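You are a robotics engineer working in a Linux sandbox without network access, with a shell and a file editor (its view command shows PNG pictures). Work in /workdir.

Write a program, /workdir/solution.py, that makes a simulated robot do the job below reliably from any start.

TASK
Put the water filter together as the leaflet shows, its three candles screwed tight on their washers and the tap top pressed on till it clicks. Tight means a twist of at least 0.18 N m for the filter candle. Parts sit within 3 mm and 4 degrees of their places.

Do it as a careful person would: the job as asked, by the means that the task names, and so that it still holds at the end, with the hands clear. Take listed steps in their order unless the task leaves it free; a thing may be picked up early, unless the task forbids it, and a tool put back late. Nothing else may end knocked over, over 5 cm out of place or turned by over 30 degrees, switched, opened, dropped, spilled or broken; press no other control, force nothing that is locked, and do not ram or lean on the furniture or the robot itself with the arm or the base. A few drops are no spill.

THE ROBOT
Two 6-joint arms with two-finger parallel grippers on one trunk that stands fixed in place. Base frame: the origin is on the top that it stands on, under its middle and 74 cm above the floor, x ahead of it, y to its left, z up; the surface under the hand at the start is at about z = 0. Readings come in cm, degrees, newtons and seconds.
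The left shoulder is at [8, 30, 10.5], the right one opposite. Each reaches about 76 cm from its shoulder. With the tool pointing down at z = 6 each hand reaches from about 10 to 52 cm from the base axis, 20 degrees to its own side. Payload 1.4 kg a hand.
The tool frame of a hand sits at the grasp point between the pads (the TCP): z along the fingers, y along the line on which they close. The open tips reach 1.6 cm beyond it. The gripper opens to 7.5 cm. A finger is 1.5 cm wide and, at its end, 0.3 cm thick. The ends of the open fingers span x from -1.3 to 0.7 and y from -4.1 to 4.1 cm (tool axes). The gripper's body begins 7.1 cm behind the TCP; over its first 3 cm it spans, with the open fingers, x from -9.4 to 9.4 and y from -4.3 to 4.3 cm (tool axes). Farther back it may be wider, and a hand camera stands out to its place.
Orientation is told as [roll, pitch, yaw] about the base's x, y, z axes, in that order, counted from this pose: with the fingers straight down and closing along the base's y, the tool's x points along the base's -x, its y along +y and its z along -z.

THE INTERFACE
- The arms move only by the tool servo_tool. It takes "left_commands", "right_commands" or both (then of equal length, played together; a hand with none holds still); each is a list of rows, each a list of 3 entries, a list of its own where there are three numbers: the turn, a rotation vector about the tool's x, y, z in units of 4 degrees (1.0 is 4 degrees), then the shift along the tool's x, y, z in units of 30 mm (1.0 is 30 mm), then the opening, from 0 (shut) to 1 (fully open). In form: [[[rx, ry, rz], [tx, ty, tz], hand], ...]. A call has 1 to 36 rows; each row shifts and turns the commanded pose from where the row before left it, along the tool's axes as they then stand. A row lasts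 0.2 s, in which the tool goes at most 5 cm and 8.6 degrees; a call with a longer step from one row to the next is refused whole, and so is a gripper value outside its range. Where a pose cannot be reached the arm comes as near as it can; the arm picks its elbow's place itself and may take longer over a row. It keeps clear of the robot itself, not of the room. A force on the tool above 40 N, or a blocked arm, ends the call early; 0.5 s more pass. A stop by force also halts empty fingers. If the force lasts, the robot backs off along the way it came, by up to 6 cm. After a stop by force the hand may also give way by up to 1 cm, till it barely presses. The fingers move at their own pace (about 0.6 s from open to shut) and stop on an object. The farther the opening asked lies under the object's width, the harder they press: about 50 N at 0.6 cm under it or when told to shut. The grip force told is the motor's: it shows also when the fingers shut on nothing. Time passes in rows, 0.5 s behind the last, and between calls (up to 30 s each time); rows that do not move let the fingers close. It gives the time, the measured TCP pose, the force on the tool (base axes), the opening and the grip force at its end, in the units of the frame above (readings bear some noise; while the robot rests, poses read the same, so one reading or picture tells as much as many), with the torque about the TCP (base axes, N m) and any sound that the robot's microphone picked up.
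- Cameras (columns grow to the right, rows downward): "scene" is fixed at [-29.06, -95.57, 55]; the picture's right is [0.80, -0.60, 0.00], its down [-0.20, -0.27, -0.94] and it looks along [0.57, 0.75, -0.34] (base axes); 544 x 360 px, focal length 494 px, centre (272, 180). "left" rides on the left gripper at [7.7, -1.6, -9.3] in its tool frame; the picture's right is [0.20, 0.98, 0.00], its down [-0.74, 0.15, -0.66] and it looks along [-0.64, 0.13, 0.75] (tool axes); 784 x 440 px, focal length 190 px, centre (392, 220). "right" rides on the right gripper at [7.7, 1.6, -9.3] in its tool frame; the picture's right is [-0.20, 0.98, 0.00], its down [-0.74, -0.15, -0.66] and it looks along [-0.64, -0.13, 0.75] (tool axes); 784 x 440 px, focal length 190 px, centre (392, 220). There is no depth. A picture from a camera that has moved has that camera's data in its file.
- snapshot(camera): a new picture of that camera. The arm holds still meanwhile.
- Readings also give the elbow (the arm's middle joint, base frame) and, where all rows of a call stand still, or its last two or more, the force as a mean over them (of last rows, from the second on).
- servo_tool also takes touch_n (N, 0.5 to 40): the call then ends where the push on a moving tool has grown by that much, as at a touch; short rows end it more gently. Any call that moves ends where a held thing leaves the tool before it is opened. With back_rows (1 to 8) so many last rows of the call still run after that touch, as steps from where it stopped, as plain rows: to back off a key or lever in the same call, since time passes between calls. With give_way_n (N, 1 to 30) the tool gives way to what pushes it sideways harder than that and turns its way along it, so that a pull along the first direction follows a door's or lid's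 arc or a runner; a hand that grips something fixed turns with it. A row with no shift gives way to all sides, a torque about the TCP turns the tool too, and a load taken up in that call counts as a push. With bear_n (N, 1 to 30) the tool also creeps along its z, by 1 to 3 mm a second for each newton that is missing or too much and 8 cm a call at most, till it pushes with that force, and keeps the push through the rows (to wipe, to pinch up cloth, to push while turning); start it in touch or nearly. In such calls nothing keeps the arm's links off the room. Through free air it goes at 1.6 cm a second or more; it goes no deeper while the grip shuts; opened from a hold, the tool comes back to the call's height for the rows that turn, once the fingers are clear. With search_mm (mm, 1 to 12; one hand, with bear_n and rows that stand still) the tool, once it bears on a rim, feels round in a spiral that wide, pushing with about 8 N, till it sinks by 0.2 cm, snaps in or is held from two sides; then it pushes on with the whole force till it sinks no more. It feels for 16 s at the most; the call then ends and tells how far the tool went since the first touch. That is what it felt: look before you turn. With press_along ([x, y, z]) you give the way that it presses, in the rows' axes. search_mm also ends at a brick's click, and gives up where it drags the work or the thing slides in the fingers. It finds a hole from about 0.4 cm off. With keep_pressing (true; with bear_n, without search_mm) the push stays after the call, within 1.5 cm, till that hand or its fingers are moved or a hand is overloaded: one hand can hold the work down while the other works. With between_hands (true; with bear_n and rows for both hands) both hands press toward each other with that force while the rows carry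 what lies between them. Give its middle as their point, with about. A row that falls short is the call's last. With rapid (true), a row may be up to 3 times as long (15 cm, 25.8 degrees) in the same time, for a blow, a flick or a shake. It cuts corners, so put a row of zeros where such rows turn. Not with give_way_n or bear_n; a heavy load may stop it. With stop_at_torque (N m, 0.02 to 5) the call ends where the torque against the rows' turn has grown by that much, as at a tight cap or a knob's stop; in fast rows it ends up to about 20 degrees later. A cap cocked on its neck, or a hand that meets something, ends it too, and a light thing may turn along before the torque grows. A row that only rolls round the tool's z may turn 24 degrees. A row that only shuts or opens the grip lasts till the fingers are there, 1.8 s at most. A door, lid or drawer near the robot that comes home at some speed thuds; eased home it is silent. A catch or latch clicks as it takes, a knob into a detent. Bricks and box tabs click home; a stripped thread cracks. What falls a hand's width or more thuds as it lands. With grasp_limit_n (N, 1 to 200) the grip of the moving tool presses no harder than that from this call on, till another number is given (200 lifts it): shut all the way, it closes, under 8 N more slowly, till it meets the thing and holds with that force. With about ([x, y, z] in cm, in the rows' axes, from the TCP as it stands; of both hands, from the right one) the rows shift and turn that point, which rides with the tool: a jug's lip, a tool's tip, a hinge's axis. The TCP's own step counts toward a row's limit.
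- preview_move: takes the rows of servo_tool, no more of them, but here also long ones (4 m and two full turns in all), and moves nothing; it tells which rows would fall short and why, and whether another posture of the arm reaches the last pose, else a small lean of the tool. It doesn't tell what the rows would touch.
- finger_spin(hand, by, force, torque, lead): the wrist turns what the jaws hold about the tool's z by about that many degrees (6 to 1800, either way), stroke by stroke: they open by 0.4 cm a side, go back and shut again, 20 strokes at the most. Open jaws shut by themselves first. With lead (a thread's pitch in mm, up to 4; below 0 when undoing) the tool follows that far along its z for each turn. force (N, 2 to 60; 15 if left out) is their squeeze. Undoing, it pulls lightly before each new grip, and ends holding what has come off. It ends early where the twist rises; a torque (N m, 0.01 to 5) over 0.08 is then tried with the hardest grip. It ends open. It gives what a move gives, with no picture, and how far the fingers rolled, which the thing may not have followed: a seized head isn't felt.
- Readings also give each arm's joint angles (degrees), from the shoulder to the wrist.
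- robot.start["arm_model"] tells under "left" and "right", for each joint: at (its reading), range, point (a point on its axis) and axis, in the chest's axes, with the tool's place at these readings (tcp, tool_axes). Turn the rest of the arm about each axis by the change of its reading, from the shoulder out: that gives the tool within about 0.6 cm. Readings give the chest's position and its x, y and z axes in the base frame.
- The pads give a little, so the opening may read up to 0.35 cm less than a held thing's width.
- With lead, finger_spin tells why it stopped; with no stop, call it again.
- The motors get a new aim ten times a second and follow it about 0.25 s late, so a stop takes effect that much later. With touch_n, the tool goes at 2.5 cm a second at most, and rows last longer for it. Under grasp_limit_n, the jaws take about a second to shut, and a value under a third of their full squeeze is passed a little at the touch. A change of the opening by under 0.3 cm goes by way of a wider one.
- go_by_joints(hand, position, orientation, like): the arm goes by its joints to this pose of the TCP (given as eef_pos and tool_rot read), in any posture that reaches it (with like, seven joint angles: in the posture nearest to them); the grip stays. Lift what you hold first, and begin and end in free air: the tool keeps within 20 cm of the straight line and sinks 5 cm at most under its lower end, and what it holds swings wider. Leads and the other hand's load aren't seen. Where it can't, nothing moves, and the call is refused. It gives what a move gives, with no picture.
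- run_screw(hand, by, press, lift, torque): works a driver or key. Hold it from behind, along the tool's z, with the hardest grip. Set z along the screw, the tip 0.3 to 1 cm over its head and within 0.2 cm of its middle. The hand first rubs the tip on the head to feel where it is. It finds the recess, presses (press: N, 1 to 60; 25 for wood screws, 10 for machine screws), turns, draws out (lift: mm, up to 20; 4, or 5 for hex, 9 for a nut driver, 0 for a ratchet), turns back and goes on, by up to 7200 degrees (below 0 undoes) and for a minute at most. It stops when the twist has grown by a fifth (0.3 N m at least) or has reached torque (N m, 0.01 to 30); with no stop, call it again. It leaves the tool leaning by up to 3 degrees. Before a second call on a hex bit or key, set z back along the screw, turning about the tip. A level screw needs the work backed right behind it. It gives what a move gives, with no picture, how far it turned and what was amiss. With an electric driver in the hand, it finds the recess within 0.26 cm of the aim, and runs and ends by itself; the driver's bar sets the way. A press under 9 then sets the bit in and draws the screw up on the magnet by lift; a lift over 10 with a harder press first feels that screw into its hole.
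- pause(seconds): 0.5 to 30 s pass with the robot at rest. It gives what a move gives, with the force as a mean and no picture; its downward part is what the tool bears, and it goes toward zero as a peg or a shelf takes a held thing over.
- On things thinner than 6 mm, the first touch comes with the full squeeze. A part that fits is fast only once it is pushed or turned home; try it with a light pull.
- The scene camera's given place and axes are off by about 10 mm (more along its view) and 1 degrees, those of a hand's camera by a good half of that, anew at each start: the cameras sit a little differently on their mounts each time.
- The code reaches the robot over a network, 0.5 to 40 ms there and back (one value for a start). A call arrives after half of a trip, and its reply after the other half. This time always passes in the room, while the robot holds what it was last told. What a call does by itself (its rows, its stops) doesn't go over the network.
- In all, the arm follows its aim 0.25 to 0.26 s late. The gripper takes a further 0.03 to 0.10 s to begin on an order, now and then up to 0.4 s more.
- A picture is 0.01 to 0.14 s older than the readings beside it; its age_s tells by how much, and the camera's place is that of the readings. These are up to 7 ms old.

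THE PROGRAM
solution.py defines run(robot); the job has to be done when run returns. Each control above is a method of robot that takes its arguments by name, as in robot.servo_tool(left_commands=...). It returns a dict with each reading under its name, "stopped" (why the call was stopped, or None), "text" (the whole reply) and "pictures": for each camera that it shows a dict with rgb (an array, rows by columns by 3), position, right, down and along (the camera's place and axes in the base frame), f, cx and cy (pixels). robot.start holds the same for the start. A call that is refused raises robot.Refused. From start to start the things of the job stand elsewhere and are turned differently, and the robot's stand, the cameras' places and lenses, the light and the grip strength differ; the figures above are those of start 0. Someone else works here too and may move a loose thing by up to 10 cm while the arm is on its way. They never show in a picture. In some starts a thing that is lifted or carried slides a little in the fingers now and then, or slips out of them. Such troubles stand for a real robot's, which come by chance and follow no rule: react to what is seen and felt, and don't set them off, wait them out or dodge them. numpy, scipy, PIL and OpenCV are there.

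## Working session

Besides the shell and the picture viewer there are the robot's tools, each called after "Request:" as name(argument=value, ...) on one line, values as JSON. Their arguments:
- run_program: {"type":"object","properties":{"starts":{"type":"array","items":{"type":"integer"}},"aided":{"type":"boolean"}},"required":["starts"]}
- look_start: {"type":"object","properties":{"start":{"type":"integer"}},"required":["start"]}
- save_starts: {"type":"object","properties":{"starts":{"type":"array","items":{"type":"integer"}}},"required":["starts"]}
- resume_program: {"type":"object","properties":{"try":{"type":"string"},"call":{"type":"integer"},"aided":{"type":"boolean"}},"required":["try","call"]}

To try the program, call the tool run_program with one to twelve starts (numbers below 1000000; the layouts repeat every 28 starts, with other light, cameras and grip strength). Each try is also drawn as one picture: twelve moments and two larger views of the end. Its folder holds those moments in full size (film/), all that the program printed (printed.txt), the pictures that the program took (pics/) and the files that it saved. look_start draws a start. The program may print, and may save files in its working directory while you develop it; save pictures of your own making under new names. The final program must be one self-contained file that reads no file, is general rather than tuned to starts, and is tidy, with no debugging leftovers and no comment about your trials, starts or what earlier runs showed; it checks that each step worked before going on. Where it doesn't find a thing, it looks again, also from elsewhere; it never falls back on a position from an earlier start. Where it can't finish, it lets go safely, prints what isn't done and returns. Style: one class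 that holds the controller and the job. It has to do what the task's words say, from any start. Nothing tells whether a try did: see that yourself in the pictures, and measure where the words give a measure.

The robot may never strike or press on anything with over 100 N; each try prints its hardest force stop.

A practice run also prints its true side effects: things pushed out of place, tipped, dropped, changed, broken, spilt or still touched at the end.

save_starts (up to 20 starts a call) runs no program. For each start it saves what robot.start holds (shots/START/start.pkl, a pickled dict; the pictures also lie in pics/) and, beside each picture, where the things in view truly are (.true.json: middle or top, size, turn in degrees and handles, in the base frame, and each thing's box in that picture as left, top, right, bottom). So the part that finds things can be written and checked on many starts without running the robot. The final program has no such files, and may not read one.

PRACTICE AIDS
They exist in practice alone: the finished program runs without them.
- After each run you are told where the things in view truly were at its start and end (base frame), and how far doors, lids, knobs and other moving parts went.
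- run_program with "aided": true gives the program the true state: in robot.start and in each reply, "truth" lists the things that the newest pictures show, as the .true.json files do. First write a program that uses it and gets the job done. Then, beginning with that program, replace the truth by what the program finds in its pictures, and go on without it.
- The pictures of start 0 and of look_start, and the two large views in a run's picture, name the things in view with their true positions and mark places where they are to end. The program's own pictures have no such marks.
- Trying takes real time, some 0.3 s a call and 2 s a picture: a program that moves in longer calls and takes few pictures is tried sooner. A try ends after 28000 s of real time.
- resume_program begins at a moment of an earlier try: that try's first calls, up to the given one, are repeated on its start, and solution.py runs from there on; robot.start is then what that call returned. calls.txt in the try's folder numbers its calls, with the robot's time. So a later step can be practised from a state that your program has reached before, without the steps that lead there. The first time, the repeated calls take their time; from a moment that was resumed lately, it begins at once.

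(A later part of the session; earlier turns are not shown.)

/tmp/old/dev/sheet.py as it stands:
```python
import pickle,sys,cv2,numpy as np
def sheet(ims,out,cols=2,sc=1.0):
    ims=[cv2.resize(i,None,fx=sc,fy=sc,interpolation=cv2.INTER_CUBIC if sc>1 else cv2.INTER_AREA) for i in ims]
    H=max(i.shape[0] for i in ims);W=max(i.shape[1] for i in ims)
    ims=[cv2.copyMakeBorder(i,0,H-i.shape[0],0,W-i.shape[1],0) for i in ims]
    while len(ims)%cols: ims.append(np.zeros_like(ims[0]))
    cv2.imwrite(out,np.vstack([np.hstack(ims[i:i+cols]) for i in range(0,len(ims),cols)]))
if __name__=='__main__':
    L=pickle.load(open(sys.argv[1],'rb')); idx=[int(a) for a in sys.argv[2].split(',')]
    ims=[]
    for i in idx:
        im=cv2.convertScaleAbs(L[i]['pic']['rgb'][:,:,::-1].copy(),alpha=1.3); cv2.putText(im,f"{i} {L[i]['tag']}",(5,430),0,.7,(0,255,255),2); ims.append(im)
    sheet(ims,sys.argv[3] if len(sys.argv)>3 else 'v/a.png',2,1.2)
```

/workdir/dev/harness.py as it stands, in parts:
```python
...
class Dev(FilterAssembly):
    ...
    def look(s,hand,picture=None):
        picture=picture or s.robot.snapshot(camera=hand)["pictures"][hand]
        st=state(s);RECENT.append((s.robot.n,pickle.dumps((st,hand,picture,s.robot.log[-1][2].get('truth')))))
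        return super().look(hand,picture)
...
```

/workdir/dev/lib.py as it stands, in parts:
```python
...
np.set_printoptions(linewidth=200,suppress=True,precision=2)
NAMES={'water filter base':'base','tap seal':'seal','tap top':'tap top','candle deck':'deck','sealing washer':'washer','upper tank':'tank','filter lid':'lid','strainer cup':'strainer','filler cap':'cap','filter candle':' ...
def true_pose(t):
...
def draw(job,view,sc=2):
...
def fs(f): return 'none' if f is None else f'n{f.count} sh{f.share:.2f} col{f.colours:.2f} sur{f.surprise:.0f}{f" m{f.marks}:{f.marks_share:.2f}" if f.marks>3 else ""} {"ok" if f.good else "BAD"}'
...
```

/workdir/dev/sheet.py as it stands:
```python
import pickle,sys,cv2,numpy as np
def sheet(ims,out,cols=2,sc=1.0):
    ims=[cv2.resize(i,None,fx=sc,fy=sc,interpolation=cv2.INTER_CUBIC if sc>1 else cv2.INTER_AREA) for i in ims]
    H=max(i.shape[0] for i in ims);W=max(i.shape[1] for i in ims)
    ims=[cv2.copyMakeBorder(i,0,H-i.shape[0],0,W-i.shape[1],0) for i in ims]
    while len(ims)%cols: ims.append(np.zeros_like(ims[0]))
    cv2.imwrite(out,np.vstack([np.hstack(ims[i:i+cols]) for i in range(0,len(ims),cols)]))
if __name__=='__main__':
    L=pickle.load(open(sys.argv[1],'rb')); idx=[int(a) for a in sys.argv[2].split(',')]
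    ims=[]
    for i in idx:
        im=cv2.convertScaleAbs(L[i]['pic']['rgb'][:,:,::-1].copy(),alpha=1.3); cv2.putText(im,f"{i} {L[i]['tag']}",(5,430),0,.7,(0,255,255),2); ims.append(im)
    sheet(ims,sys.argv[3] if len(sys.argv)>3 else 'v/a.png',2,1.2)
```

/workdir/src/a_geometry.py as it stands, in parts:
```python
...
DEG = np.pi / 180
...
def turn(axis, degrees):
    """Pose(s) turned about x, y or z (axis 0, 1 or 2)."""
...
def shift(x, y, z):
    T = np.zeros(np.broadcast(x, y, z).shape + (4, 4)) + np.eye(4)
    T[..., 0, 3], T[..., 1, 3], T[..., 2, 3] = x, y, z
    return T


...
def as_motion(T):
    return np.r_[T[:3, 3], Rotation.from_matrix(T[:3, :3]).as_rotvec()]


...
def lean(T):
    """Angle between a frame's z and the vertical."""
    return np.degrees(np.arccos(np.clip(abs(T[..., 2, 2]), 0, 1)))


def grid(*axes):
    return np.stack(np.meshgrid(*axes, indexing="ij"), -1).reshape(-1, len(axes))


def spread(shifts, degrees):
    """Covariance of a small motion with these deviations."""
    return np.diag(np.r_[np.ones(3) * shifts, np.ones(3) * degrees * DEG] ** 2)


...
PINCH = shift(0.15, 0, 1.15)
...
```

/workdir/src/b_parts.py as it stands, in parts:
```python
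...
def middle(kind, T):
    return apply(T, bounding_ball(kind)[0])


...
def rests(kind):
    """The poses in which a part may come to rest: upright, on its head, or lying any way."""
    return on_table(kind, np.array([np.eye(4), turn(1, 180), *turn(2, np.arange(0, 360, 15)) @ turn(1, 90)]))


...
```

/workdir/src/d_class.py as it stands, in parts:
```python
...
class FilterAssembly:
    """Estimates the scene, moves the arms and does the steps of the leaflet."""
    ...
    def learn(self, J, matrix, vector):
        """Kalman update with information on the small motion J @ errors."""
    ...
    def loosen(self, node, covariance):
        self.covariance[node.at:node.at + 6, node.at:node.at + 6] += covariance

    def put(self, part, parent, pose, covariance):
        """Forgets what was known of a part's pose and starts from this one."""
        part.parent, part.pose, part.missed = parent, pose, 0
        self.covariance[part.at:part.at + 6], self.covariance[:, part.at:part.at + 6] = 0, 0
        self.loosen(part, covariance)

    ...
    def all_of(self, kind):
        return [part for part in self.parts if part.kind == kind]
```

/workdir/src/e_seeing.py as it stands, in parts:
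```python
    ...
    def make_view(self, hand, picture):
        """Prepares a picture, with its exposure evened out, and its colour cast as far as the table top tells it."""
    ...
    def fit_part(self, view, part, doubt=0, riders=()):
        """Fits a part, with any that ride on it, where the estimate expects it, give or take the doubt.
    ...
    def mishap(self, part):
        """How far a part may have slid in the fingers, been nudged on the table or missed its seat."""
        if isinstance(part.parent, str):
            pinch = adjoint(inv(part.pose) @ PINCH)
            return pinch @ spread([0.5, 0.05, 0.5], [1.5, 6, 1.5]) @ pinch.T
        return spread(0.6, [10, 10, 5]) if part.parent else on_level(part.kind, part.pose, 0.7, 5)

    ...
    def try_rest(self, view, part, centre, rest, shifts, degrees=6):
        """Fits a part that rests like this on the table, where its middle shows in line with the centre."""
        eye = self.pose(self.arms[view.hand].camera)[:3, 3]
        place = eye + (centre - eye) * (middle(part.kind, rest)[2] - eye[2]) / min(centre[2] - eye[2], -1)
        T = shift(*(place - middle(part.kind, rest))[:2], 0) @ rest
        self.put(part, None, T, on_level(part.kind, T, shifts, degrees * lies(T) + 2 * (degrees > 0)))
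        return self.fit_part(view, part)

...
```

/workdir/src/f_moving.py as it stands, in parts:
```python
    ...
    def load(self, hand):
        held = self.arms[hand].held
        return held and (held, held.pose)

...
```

View /workdir/v/a.png

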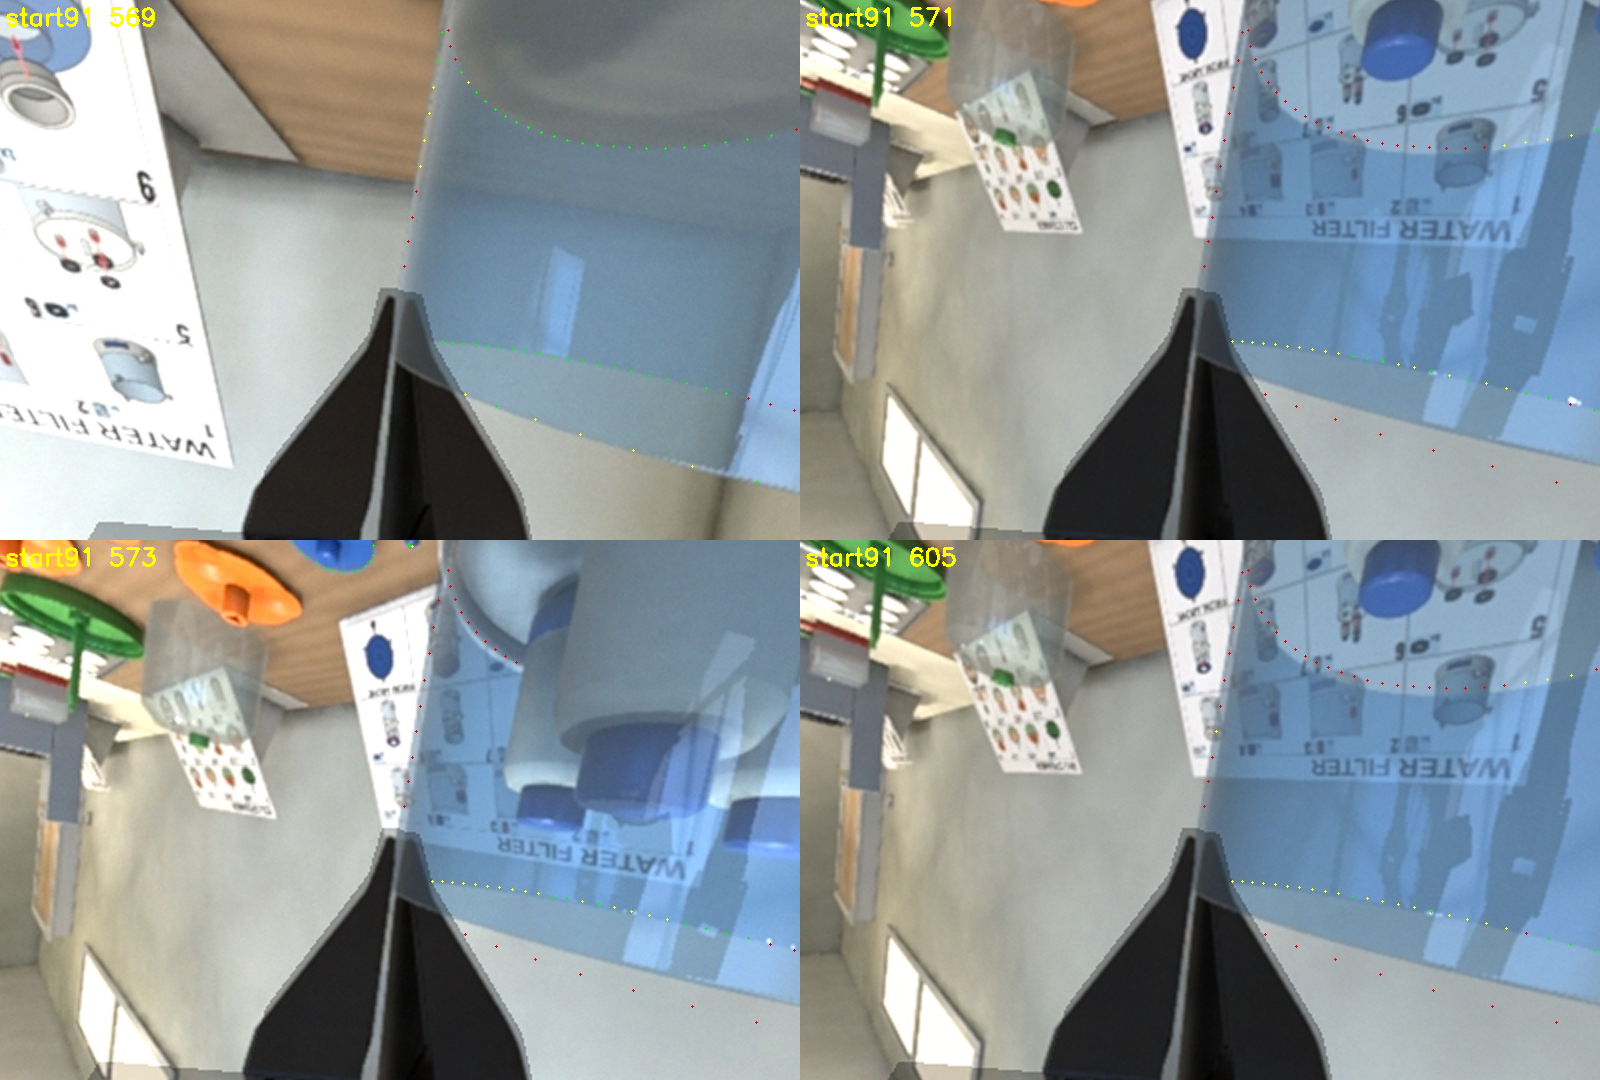

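```bash
cd /workdir && cat > dev/t26.py <<'EOF'
from lib import *
ims=[]
for a in sys.argv[1:]:
    run,n=a.split(':');st,hand,pic,truth=pickle.load(open(f'runs/{run}/lk_{int(n):04d}.pkl','rb'))
    job=FilterAssembly.__new__(FilterAssembly);vars(job).update(st);job.room=None
    v=job.make_view(hand,pic);p=job.arms[hand].held
    f=job.fit_part(v,p);o=job.fit_part(v,p,job.mishap(p))
    print(a,p.kind,fs(f),round(f.misfit,2),'|',fs(o),round(o.misfit,2),o.motion[:3],o.motion[3:]/DEG)
    job.loosen(p,job.mishap(p));job.learn(o.J,o.matrix,o.vector)
    o=job.fit_part(v,p);print('   again',fs(o),round(o.misfit,2),o.motion[:3],o.motion[3:]/DEG)
    ims.append(draw(job,v)[:700,400:1568])
sheet(ims,'v/a.png',2,.7)
EOF
python3 dev/t26.py 036_start91:592 036_start91:626 036_start91:674 036_start76:476 036_start76:478 036_start76:493; awk '$1>=462 && $1<=530' runs/036_start76/notes.txt | cut -c1-200
```

```text
036_start91:592 tank n77 sh0.48 col1.00 sur8 BAD 1.47 | n88 sh0.60 col1.00 sur1 ok 1.18 [ 0.56  0.06 -0.02] [ 0.06 -2.02 -0.94]
   again n87 sh0.64 col1.00 sur1 ok 1.14 [ 0.07  0.05 -0.01] [-0.03  0.04 -0.22]
036_start91:626 tank n75 sh0.44 col1.00 sur8 BAD 1.49 | n86 sh0.63 col1.00 sur1 ok 1.15 [ 0.61  0.05 -0.01] [ 0.13 -2.19 -0.89]
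   again n87 sh0.64 col1.00 sur1 ok 1.16 [ 0.06  0.07 -0.01] [-0.02  0.04 -0.18]
036_start91:674 tank n112 sh0.26 col0.54 sur3 BAD 1.75 | n116 sh0.22 col0.51 sur3 BAD 1.74 [ 2.31 -0.39 -0.39] [-0.97 -7.72 -0.89]
   again n112 sh0.24 col0.52 sur0 BAD 1.74 [-0.01 -0.   -0.01] [0.06 0.05 0.  ]
036_start76:476 tank n118 sh0.38 col1.00 sur72 BAD 1.51 | n69 sh0.50 col1.00 sur2 BAD 1.34 [ 1.06  0.01 -0.23] [ 0.38 -4.1   0.06]
   again n109 sh0.61 col1.00 sur9 ok 1.13 [-0.5  -0.09  0.18] [-0.13 -0.88 -0.29]
036_start76:478 tank n118 sh0.31 col1.00 sur63 BAD 1.55 | n68 sh0.57 col1.00 sur1 BAD 1.24 [ 0.97  0.07 -0.27] [ 0.39 -4.93 -0.16]
   again n108 sh0.57 col1.00 sur14 BAD 1.13 [-0.34 -0.14  0.21] [0.03 0.08 0.41]
036_start76:493 tank n39 sh0.18 col1.00 sur0 BAD 1.84 | n89 sh0.64 col1.00 sur2 ok 1.17 [0.34 0.01 0.05] [0.67 0.23 0.11]
   again n41 sh0.34 col1.00 sur2 BAD 1.62 [ 0.01 -0.05 -0.05] [0.01 0.28 0.13]
463 look left candle n81 sh0.84 col0.97 sur0 ok
463 STEP tank t 719.6 cpu 59
463 plan tank [57.1 35.9 -0. ] left 1.66  tilt 56 yaw 0 
465 look left 
467 look left 
469 look left tank n96 sh0.80 col0.99 sur2 ok
472 shut 0.36 53.7 [0.4, 0.2, -0.1] tip 9.22 [([56.5, 36.2, 5.7], 0)]
473 MISS 1.89 [-0.2, 0.1, -2.2]
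474 look left tank n115 sh0.73 col0.99 sur2 ok
476 look left deck n11 sh0.59 col1.00 sur1 BAD; base n8 sh0.93 col0.00 sur1 m7:0.92 BAD; tank n118 sh0.36 col1.00 sur67 BAD
478 look left tank n117 sh0.28 col1.00 sur59 BAD
478 SETBACK the tank is not where it was ['place', 'hover', 'come_near', 'confirm']
480 look left tank n68 sh0.60 col1.00 sur2 BAD
482 look left tank n69 sh0.50 col1.00 sur1 BAD
484 look left tank n91 sh0.63 col1.00 sur3 ok
484 hover tank est [0.45 0.18 1.37] [ 1.1 -4.9  0.5] sig [0.1  0.06 0.05] true [ 0.45 -0.04  0.7 ] 4 0 F [1.3, -1.1, -1.2]
485 hover tank est [ 0.19 -0.05  1.67] [ 0.5 -0.5 -0.1] sig [0.11 0.08 0.08] true [ 0.6  -0.18  1.4 ] 1 0 F [-1.9, 0.5, -2.5]
486 hover tank est [ 0.2  -0.1   1.66] [ 0.3 -0.5 -0.2] sig [0.11 0.09 0.08] true [ 0.6  -0.18  1.3 ] 1 0 F [-0.5, 0.5, -1.6]
488 lower tank est [0.7  0.06 1.13] [ 0.2 -1.4 -0.1] sig [0.12 0.09 0.09] true [ 1.02 -0.03  1.  ] 0 0 F [0.7, -2.1, 0.3] 0.32 0
489 lower tank est [0.74 0.12 1.06] [ 0.1 -1.7 -0. ] sig [0.12 0.09 0.09] true [1.09 0.04 0.9 ] 0 0 F [0.3, 0.1, 0.5] 0.32 0.3
490 lower tank est [0.63 0.12 1.05] [-0.  -1.6 -0.3] sig [0.12 0.09 0.09] true [0.94 0.18 0.9 ] 0 0 F [-0.7, 0.5, -1.6] 0.32 0.5
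491 look left tank n45 sh0.19 col1.00 sur0 BAD
493 look left tank n38 sh0.19 col1.00 sur0 BAD
493 SETBACK the tank is not where it was ['place', 'insert', 'line_up', 'confirm']
495 look left tank n54 sh0.51 col1.00 sur1 BAD
497 look left tank n69 sh0.57 col1.00 sur2 BAD
499 look left tank n91 sh0.49 col1.00 sur2 BAD
499 hover tank est [-0.01  0.07  1.37] [0.  0.7 0.2] sig [1.17 0.27 0.55] true [0.52 0.17 0.7 ] 4 0 F [0.5, -0.6, -0.5]
500 lower tank est [0.15 0.1  0.84] [ 0.1 -0.1  0.2] sig [1.17 0.27 0.55] true [0.59 0.1  0.1 ] 5 0 F [-1.3, -0.7, 0.6] 0.32 0
501 lower tank est [0.14 0.1  0.86] [ 0.2 -0.5  0.4] sig [1.17 0.28 0.55] true [ 0.52  0.17 -0.  ] 5 0 F [-0.2, -0.7, -0.2] 0.32 0.3
502 lower tank est [0.1  0.02 0.82] [ 0.2 -0.6  0.2] sig [1.17 0.28 0.55] true [ 0.44  0.11 -0.  ] 5 0 F [0.1, 1.1, -0.6] 0.32 0.5
503 look left tank n90 sh0.51 col1.00 sur1 BAD
505 look left tank n45 sh0.41 col1.00 sur1 BAD
505 hover tank est [-0.    0.06  1.67] [ 0.2 -0.   0.2] sig [1.17 0.27 0.55] true [0.44 0.11 0.9 ] 5 0 F [-0.4, 1.1, -3.4]
506 lower tank est [0.17 0.09 0.84] [ 0.2 -0.3  0.3] sig [1.17 0.27 0.55] true [0.58 0.11 0.1 ] 5 0 F [0.6, 0.2, 0.5] 0.32 0
507 lower tank est [0.16 0.13 0.84] [ 0.1 -0.6  0.2] sig [1.17 0.28 0.55] true [ 0.51  0.18 -0.  ] 5 0 F [-0.1, 0.4, -0.9] 0.32 0.3
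508 lower tank est [0.11 0.05 0.79] [-0.  -0.7 -0.3] sig [1.17 0.28 0.55] true [ 0.51  0.18 -0.  ] 5 0 F [0.0, 0.2, -1.0] 0.32 0.5
509 look left tank n88 sh0.66 col1.00 sur4 ok
511 look left tank n38 sh0.22 col0.99 sur1 BAD
511 SETBACK the tank is not where it was ['place', 'insert', 'line_up', 'confirm']
513 look left tank n97 sh0.48 col1.00 sur3 BAD
515 look left base n43 sh0.59 col0.88 sur1 m9:1.00 BAD; tank n68 sh0.59 col0.99 sur2 BAD
517 look left deck n25 sh0.57 col1.00 sur0 BAD; candle n46 sh0.81 col1.00 sur0 ok; cap n29 sh0.46 col0.42 sur3 BAD; tank n68 sh0.85 col1.00 sur2 ok
518 lower tank est [ 0.11  0.07 -0.06] [ 0.1 -0.6  0.2] sig [0.35 0.32 0.08] true None 0 None F [-0.3, 0.2, 0.0] -0.3 0.0
521 MISS 1.09 [-0.1, 0.1, -0.3]
522 look left deck n29 sh0.59 col1.00 sur0 BAD; candle n49 sh0.80 col0.98 sur0 ok; cap n30 sh0.55 col0.58 sur2 BAD
522 plan tank [47. 27.  0.] left 1.66  tilt 56 yaw 10 
524 look left 
526 look left 
528 look left tank n67 sh0.79 col0.99 sur1 ok
530 shut 0.33 53.8 [0.2, 0.4, -0.2] tip 9.24 [([46.6, 27.3, 5.7], 1)]
```

View /workdir/v/a.png

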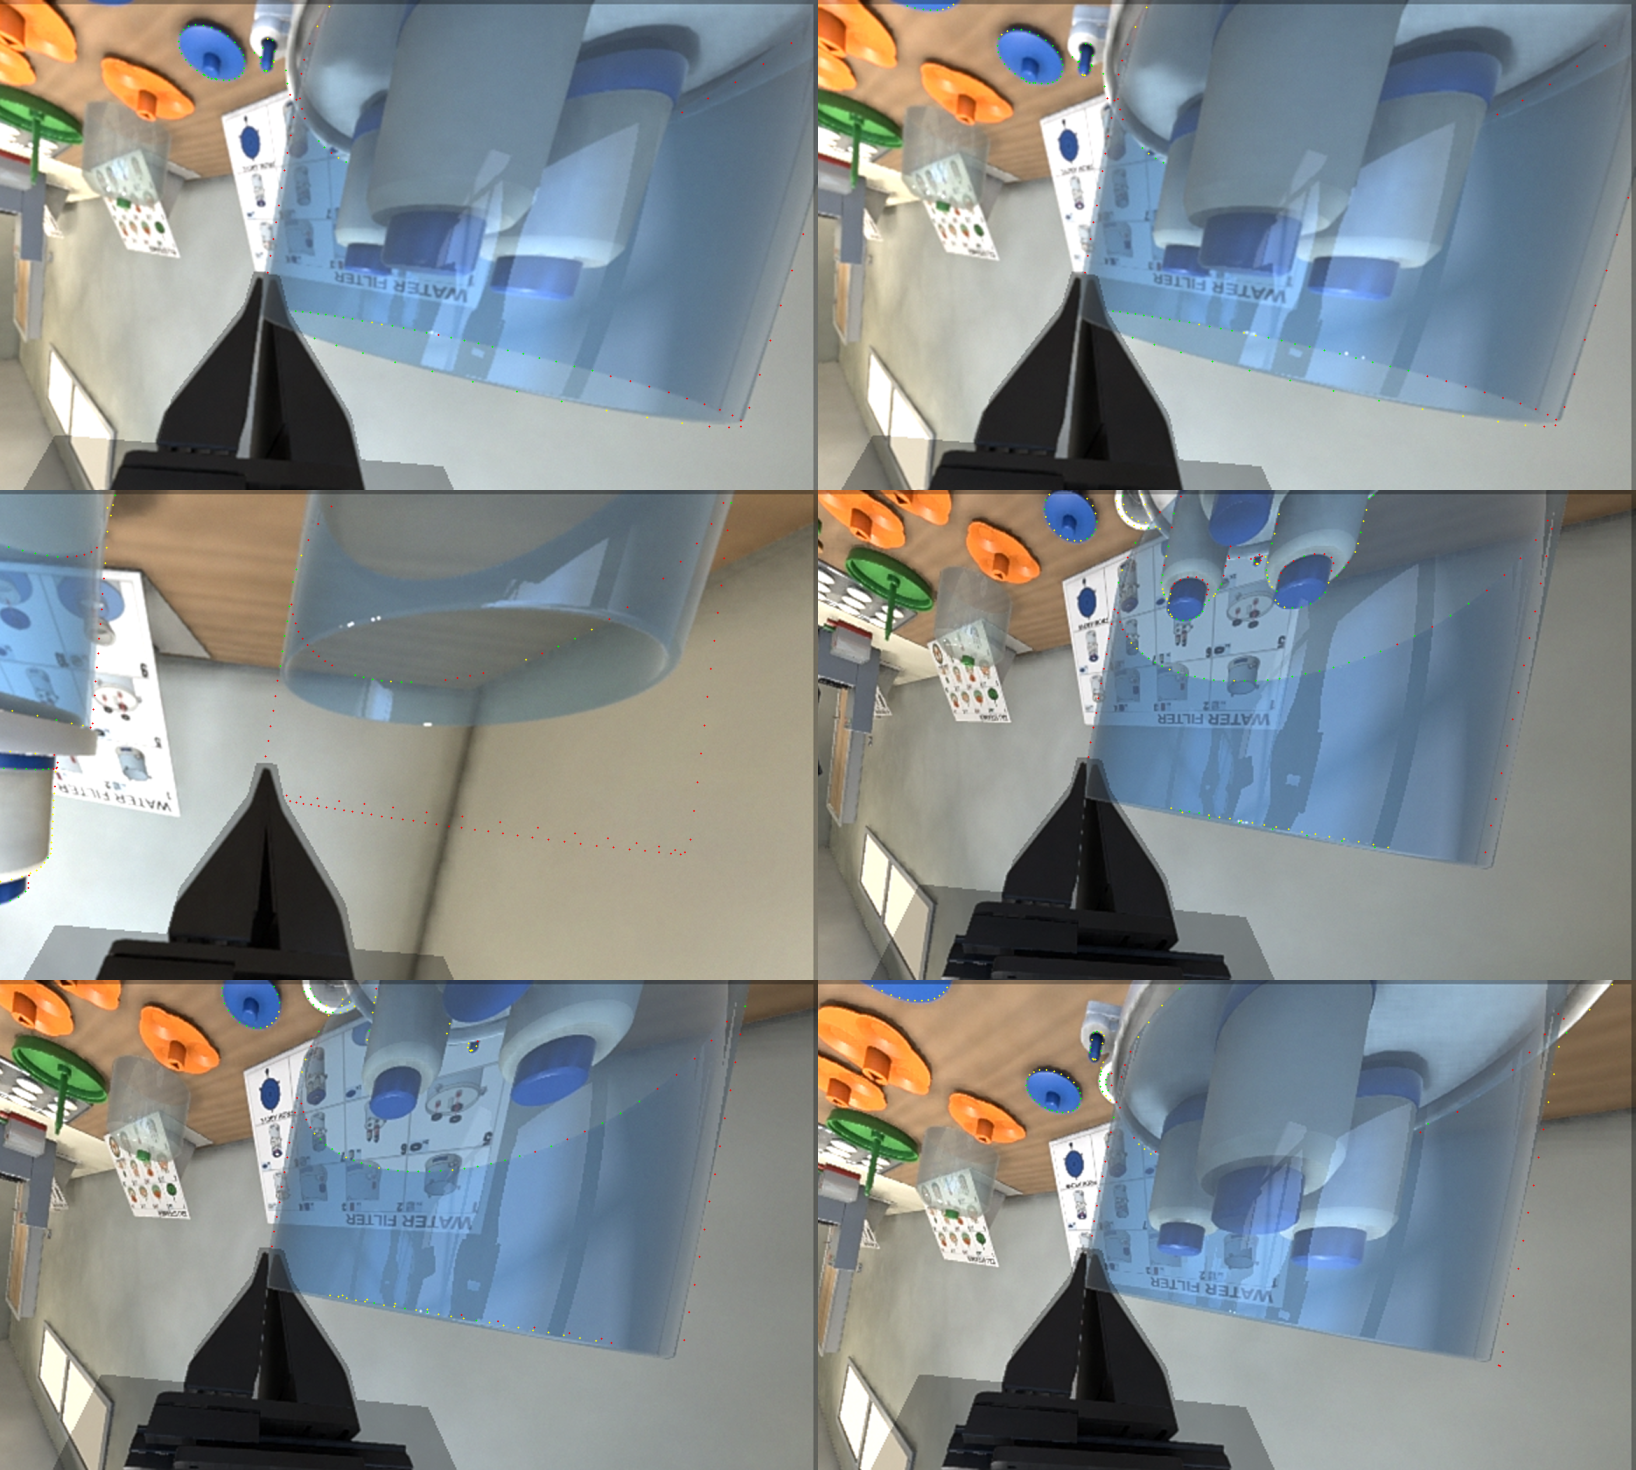

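```bash
cd /workdir && cat > dev/t27.py <<'EOF'
from lib import *
ims=[]
for a in sys.argv[1:]:
    run,n=a.split(':');st,hand,pic,truth=pickle.load(open(f'runs/{run}/lk_{int(n):04d}.pkl','rb'))
    job=FilterAssembly.__new__(FilterAssembly);vars(job).update(st);job.room=None
    v=job.make_view(hand,pic);p=job.arms[hand].held
    f=job.fit_part(v,p)
    print(a,p.kind,fs(f),round(f.misfit,2))
    down=-job.pose(hand)[2,:3];res=[];P=job.covariance.copy();p0=p.pose
    for sl,sw in grid([0,.3,.6,.9],[-6,-3,0,3,6]):
        pose=shift(*sl*down)@PINCH@turn(1,sw)@inv(PINCH)@p.gripped
        p.pose=pose;job.put(p,hand,pose,job.mishap(p)*.15+spread(.05,.3))
        o=job.fit_part(v,p)
        if o:
            rel=as_motion(inv(PINCH)@inv(job.pose(hand))@o.pose@inv(p.gripped)@PINCH)
            res.append((o.count*(1.5-o.misfit),sl,sw,o,rel,pose))
    res.sort(key=lambda r:-r[0])
    for sc,sl,sw,o,rel,pose in res[:4]: print('   ',round(sc),sl,sw,fs(o),round(o.misfit,2),rel[:3],rel[3:]/DEG,'lean',round(lean(o.pose),1))
    sc,sl,sw,o,rel,pose=res[0];p.pose=inv(job.pose(hand))@o.pose
    print('   true tilt',[t['tilt'] for t in truth if t['name']=='upper tank'],'down',down)
    ims.append(draw(job,v)[:700,500:1568])
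sheet(ims,'v/a.png',2,.9)
EOF
python3 dev/t27.py 036_start91:592 036_start76:474 036_start76:476 036_start76:493
```

```text
036_start91:592 tank n77 sh0.48 col1.00 sur8 BAD 1.47
    33 0.9 -3.0 n85 sh0.67 col1.00 sur15 ok 1.11 [0.11 0.07 0.05] [-0.19 -2.32  0.43] lean 3.5
    33 0.6 -3.0 n86 sh0.64 col1.00 sur7 ok 1.12 [0.1  0.07 0.06] [-0.22 -2.31  0.43] lean 3.5
    32 0.6 0.0 n86 sh0.66 col1.00 sur8 ok 1.13 [0.1  0.07 0.07] [-0.24 -2.3   0.41] lean 3.4
    32 0.0 -3.0 n87 sh0.64 col1.00 sur2 ok 1.13 [0.1  0.07 0.07] [-0.26 -2.32  0.38] lean 3.5
   true tilt [3] down [ 0.84 -0.    0.54]
036_start76:474 tank n115 sh0.73 col0.99 sur2 ok 0.93
    71 0.3 6.0 n114 sh0.72 col0.99 sur12 ok 0.88 [ 0.11 -0.12 -0.08] [-0.49 -0.13  0.49] lean 2.7
    70 0.3 0.0 n113 sh0.74 col0.99 sur4 ok 0.88 [ 0.12 -0.13 -0.08] [-0.48 -0.14  0.5 ] lean 2.6
    70 0.6 6.0 n115 sh0.74 col0.99 sur19 ok 0.89 [ 0.11 -0.13 -0.07] [-0.54 -0.13  0.48] lean 2.7
    69 0.9 0.0 n116 sh0.77 col0.99 sur20 ok 0.9 [ 0.12 -0.13 -0.08] [-0.46 -0.13  0.51] lean 2.7
   true tilt [3] down [0.8 0.  0.6]
036_start76:476 tank n118 sh0.38 col1.00 sur72 BAD 1.51
    45 0.0 3.0 n107 sh0.69 col1.00 sur29 ok 1.08 [ 0.5  -0.24 -0.48] [-1.12 -5.58  0.54] lean 5.4
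    44 0.9 3.0 n113 sh0.62 col1.00 sur33 BAD 1.11 [ 0.26 -0.12 -0.11] [-0.73 -4.93  0.51] lean 4.8
    43 0.3 3.0 n107 sh0.66 col1.00 sur31 BAD 1.1 [ 0.46 -0.27 -0.39] [-1.15 -5.39  0.71] lean 5.2
    43 0.0 0.0 n107 sh0.67 col1.00 sur21 ok 1.1 [ 0.49 -0.26 -0.46] [-1.09 -5.53  0.51] lean 5.3
   true tilt [4] down [0.83 0.02 0.56]
036_start76:493 tank n39 sh0.18 col1.00 sur0 BAD 1.84
    32 0.3 6.0 n83 sh0.71 col1.00 sur34 BAD 1.11 [ 0.17 -0.1   0.01] [-0.99 -5.41  1.37] lean 0.3
    32 0.0 6.0 n87 sh0.60 col1.00 sur30 BAD 1.13 [ 0.19 -0.1   0.02] [-0.83 -5.5   1.49] lean 0.3
    30 0.9 3.0 n77 sh0.68 col1.00 sur40 BAD 1.11 [ 0.11 -0.12  0.09] [-1.06 -5.28  1.39] lean 0.4
    21 0.9 -6.0 n74 sh0.62 col1.00 sur21 ok 1.21 [ 0.13 -0.08  0.06] [-0.9  -5.22  1.24] lean 0.3
   true tilt [1] down [0.77 0.03 0.63]
```

View /workdir/v/a.png

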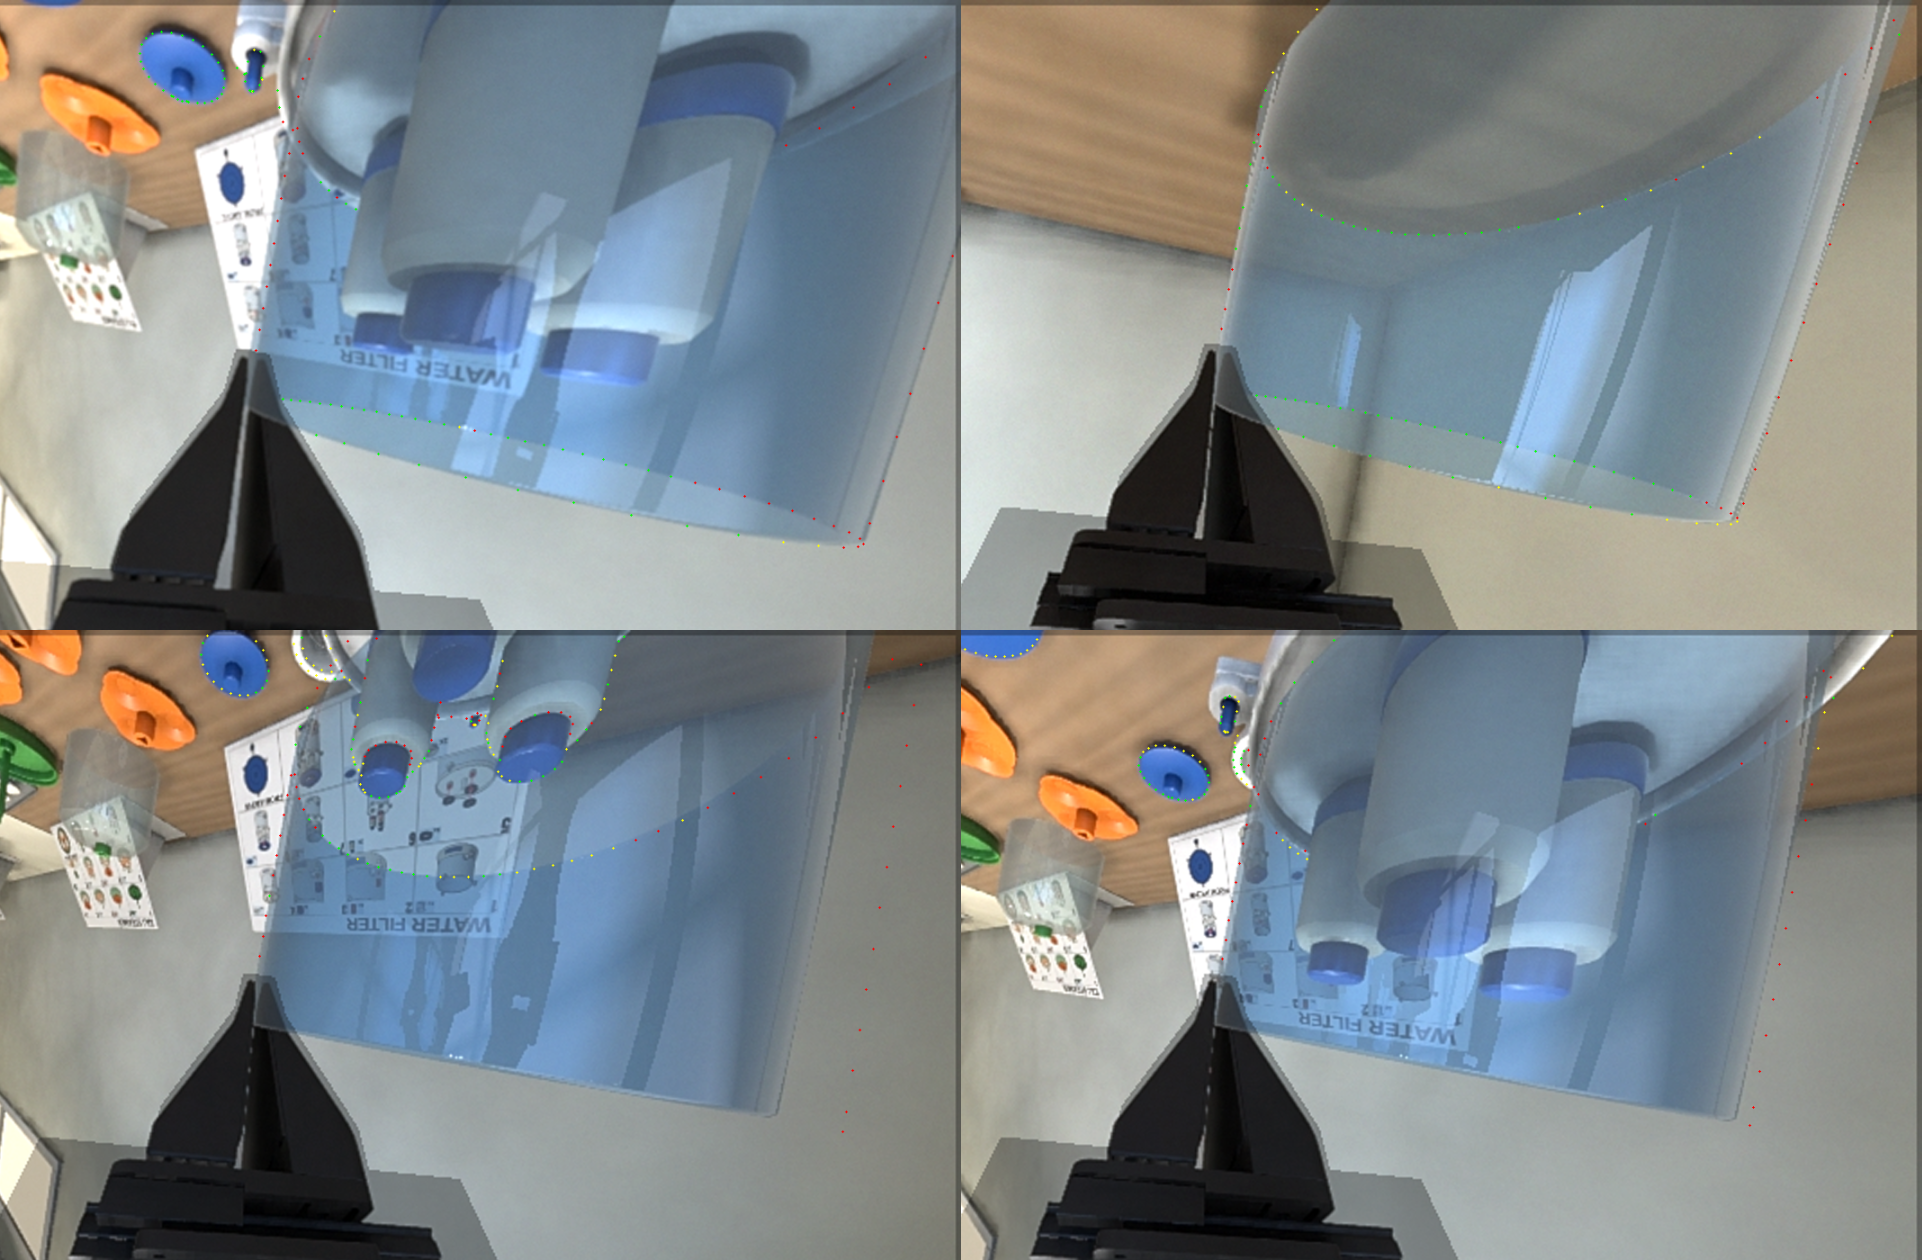

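```bash
cd /workdir && for d in runs/03[0-6]_*; do [ -f $d/notes.txt ] && awk -v d=${d:5} '/STEP tank/{f=1} f&&/shut/{g=1} g&&/look/{ if (match($0,/tank n[0-9]+ sh[0-9.]+ col[0-9.]+ sur[0-9]+/)) { split(substr($0,RSTART,RLENGTH),a," "); s=s" "a[2] a[3] a[5]} } g&&/MISHAP tank/{s=s" MISHAP"} g&&/hover tank/{ match($0,/true \[[^]]*\] [0-9]+/); print d, s, substr($0,RSTART,RLENGTH); exit}' $d/notes.txt; done; ls runs/*/lk_*.pkl | wc -l; python3 - <<'EOF'
import pickle,glob
g=[]
for f in glob.glob('/workdir/runs/036_start91/log.pkl'):
    L=pickle.load(open(f,'rb'))
    for i in range(664,682): print(i,L[i][0],L[i][2].get('left_finger_gap'),L[i][2].get('left_grip_force'),L[i][2].get('left_eef_pos'),[(t['centre'],t['tilt']) for t in L[i][2].get('truth',[]) if 'tank' in t['name']])
EOF
```

```text
033_start75  n73sh0.91sur4 n73sh0.74sur2 n52sh0.84sur2 true [0.01 0.17 1.2 ] 1
033_start78  n79sh0.92sur3 n76sh0.82sur1 n59sh0.77sur0 true [0.14 0.18 1.  ] 1
033_start79  n91sh0.90sur5 n91sh0.83sur1 n65sh0.85sur1 true [0.11 0.19 1.4 ] 1
033_start80  n116sh0.74sur2 n114sh0.65sur1 n94sh0.61sur1 true [-0.   -0.17  1.2 ] 1
033_start81  n108sh0.81sur2 n108sh0.73sur2 n80sh0.66sur1 true [-0.04 -0.28  1.4 ] 1
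033_start83  n109sh0.83sur4 n108sh0.71sur3 n81sh0.57sur1 true [ 0.15 -0.26  1.2 ] 1
034_start82  n113sh0.78sur3 n113sh0.69sur3 n41sh0.26sur1 n55sh0.44sur1 n73sh0.58sur0 n90sh0.74sur1 true [0.4  0.02 1.1 ] 2
034_start84  n76sh0.92sur6 n77sh0.84sur4 n56sh0.82sur1 true [0.26 0.11 1.  ] 1
034_start85  n86sh0.86sur4 n86sh0.81sur1 n62sh0.76sur0 true [-0.01  0.02  1.3 ] 1
034_start86  n102sh0.86sur3 n101sh0.78sur4 n72sh0.74sur5 true [ 0.21 -0.29  1.3 ] 1
034_start87  n103sh0.84sur5 n102sh0.74sur3 n74sh0.74sur3 true [ 0.03 -0.16  1.1 ] 1
034_start89  n115sh0.84sur6 n115sh0.69sur1 n114sh0.74sur1 n93sh0.62sur2 true [ 0.12 -0.    1.  ] 1
034_start90  n103sh0.87sur5 n103sh0.70sur1 n80sh0.66sur4 true [ 0.21 -0.19  1.  ] 1
036_start76  n115sh0.73sur2 n118sh0.36sur67 n117sh0.28sur59 n68sh0.60sur2 n69sh0.50sur1 n91sh0.63sur3 true [ 0.45 -0.04  0.7 ] 4
036_start90  n104sh0.85sur5 n104sh0.71sur1 n81sh0.69sur3 true [ 0.3  -0.12  1.  ] 1
036_start91  n102sh0.78sur5 n107sh0.59sur24 n74sh0.48sur5 true [ 0.19 -0.04  1.  ] 1
036_start92  n87sh0.89sur5 n86sh0.82sur2 n67sh0.76sur4 true [-0.07 -0.09  1.  ] 1
036_start93  n83sh0.91sur8 MISHAP n85sh0.84sur1 n57sh0.82sur1 true [0.09 0.25 1.2 ] 1
036_start94  n95sh0.82sur6 n95sh0.64sur3 n95sh0.72sur1 n67sh0.63sur1 true [ 0.23 -0.28  1.  ] 1
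036_start96  n101sh0.90sur5 n100sh0.72sur3 MISHAP n106sh0.74sur1 n75sh0.68sur2 true [0.38 0.09 1.2 ] 1
036_start99  n78sh0.90sur5 n77sh0.79sur2 n55sh0.70sur1 true [0.05 0.12 1.1 ] 1
790
664 servo_tool 0.34 53.2 [34.67, 1.56, 28.71] [([42.0, 5.0, 22.9], 4)]
665 snapshot None None None [([42.0, 4.9, 22.9], 4)]
666 servo_tool 0.34 53.0 [34.72, 1.54, 32.75] [([41.9, 4.8, 26.9], 4)]
667 snapshot None None None [([41.9, 4.8, 26.9], 4)]
668 servo_tool 0.34 53.1 [42.4, 22.79, 24.3] [([44.6, 30.3, 18.4], 2)]
669 snapshot None None None [([44.6, 30.3, 18.4], 2)]
670 servo_tool 0.0 41.1 [46.84, 21.91, 16.71] [([48.5, 29.8, 5.6], 0)]
671 snapshot None None None [([48.5, 29.8, 5.6], 0)]
672 servo_tool 0.0 41.2 [46.85, 21.93, 16.61] [([48.5, 29.8, 5.6], 0)]
673 servo_tool 0.0 41.0 [43.77, 22.34, 18.54] [([48.5, 29.8, 5.6], 0)]
674 snapshot None None None [([48.5, 29.8, 5.6], 0)]
675 servo_tool 0.0 40.4 [34.2, 2.02, 38.47] [([48.5, 29.8, 5.6], 0)]
676 snapshot None None None [([48.5, 29.8, 5.6], 0)]
677 servo_tool 0.0 41.0 [32.97, 5.11, 40.07] [([48.5, 29.8, 5.6], 0)]
678 snapshot None None None [([48.5, 29.8, 5.6], 0)]
679 servo_tool 0.0 40.5 [34.04, 1.92, 38.52] [([48.5, 29.8, 5.6], 0)]
680 snapshot None None None [([48.5, 29.8, 5.6], 0)]
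681 servo_tool 0.0 40.7 [32.55, 5.44, 39.24] [([48.5, 29.8, 5.6], 0)]
```

```bash
cd /workdir && cat > dev/t28.py <<'EOF'
from lib import *
ims=[]
for a in sys.argv[1:]:
    run,n=a.split(':');st,hand,pic,truth=pickle.load(open(f'runs/{run}/lk_{int(n):04d}.pkl','rb'))
    job=FilterAssembly.__new__(FilterAssembly);vars(job).update(st);job.room=None
    v=job.look(hand,pic)
    for p in job.all_of('candle'):
        if p.upset and v.fits[p.at]:
            before=p.pose;print(a,before[:3,3],fs(v.fits[p.at]),[t['centre'] for t in truth if 'filter candle' in t['name']])
            f=job.try_rest(v,p,middle(p.kind,before),rests('candle')[0],.4);print('   ',fs(f),f and f.motion,p.pose[:3,3])
            ims.append(draw(job,v)[:700,200:1368])
sheet(ims,'v/a.png',2,.7)
EOF
python3 dev/t28.py 036_start94:162 036_start94:168; grep -n "candle" runs/036_start94/notes.txt | grep -v " ok" | head -5 | cut -c1-200; awk '$1>=250 && $1<=275' runs/036_start93/notes.txt | cut -c1-230
```

```text
036_start94:162 [44.01 16.32  0.01] n113 sh0.81 col0.96 sur2 ok [[21.1, 5.8, 4.2], [44.8, 15.6, 4.2], [25.3, 14.0, 4.2]]
    n123 sh0.11 col0.75 sur4 BAD [ 1.   -0.33 -0.01 -0.    0.   -0.  ] [41.29 21.21  0.  ]
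036_start94:168 [44.11 16.18  0.  ] n99 sh0.83 col0.94 sur1 ok [[21.1, 5.8, 4.2], [44.8, 15.6, 4.2], [25.3, 14.0, 4.2]]
    n95 sh0.15 col0.84 sur5 BAD [-0.   -1.06 -0.   -0.    0.   -0.  ] [37.26 18.2   0.  ]
55:72 look left cap n19 sh0.77 col0.29 sur0 BAD; candle n11 sh0.59 col0.90 sur0 BAD
121:158 STEP candle t 244.6 cpu 29
125:162 SETBACK the candle is not where it was ['place', 'fetch', 'study']
130:168 SETBACK the candle is not where it was ['place', 'fetch', 'study']
135:174 SETBACK the candle is not where it was ['place', 'fetch', 'study']
251 look left washer n14 sh0.93 col1.00 sur1 ok; washer n19 sh1.00 col0.98 sur1 ok
253 look left washer n8 sh1.00 col0.21 sur0 BAD; washer n20 sh0.95 col1.00 sur1 ok
253 STEP candle t 402.6 cpu 34
253 plan candle [39.6 22.9  0. ] left 1.79  tilt 40 yaw -10 
255 look left cap n24 sh0.93 col0.43 sur1 BAD
257 look left candle n121 sh0.88 col0.97 sur0 ok; cap n18 sh0.71 col0.57 sur2 BAD; deck n34 sh0.51 col1.00 sur1 BAD
257 SETBACK the candle is not where it was ['place', 'fetch', 'pick', 'come_near', 'confirm']
259 look left cap n29 sh0.70 col0.33 sur1 BAD
261 look left candle n89 sh0.97 col0.98 sur0 ok
263 look left candle n93 sh0.91 col0.97 sur1 ok; deck n14 sh0.38 col1.00 sur0 BAD
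263 STUDY candle up 0.53 next down 1.24 dist 19 along 0.2 (0, -97.0)
265 look left candle n89 sh0.95 col0.97 sur2 ok
267 look left candle n83 sh0.91 col0.97 sur1 ok; deck n16 sh0.59 col1.00 sur1 BAD
267 SETBACK the candle is not where it was ['place', 'fetch', 'study']
269 look left 
271 look left candle n92 sh0.93 col0.96 sur2 ok
273 look left candle n92 sh0.89 col0.98 sur0 ok
273 STUDY candle up 0.55 next down 1.28 dist 19 along 0.21 (0, -97.0)
275 look left candle n91 sh0.95 col0.97 sur2 ok
```

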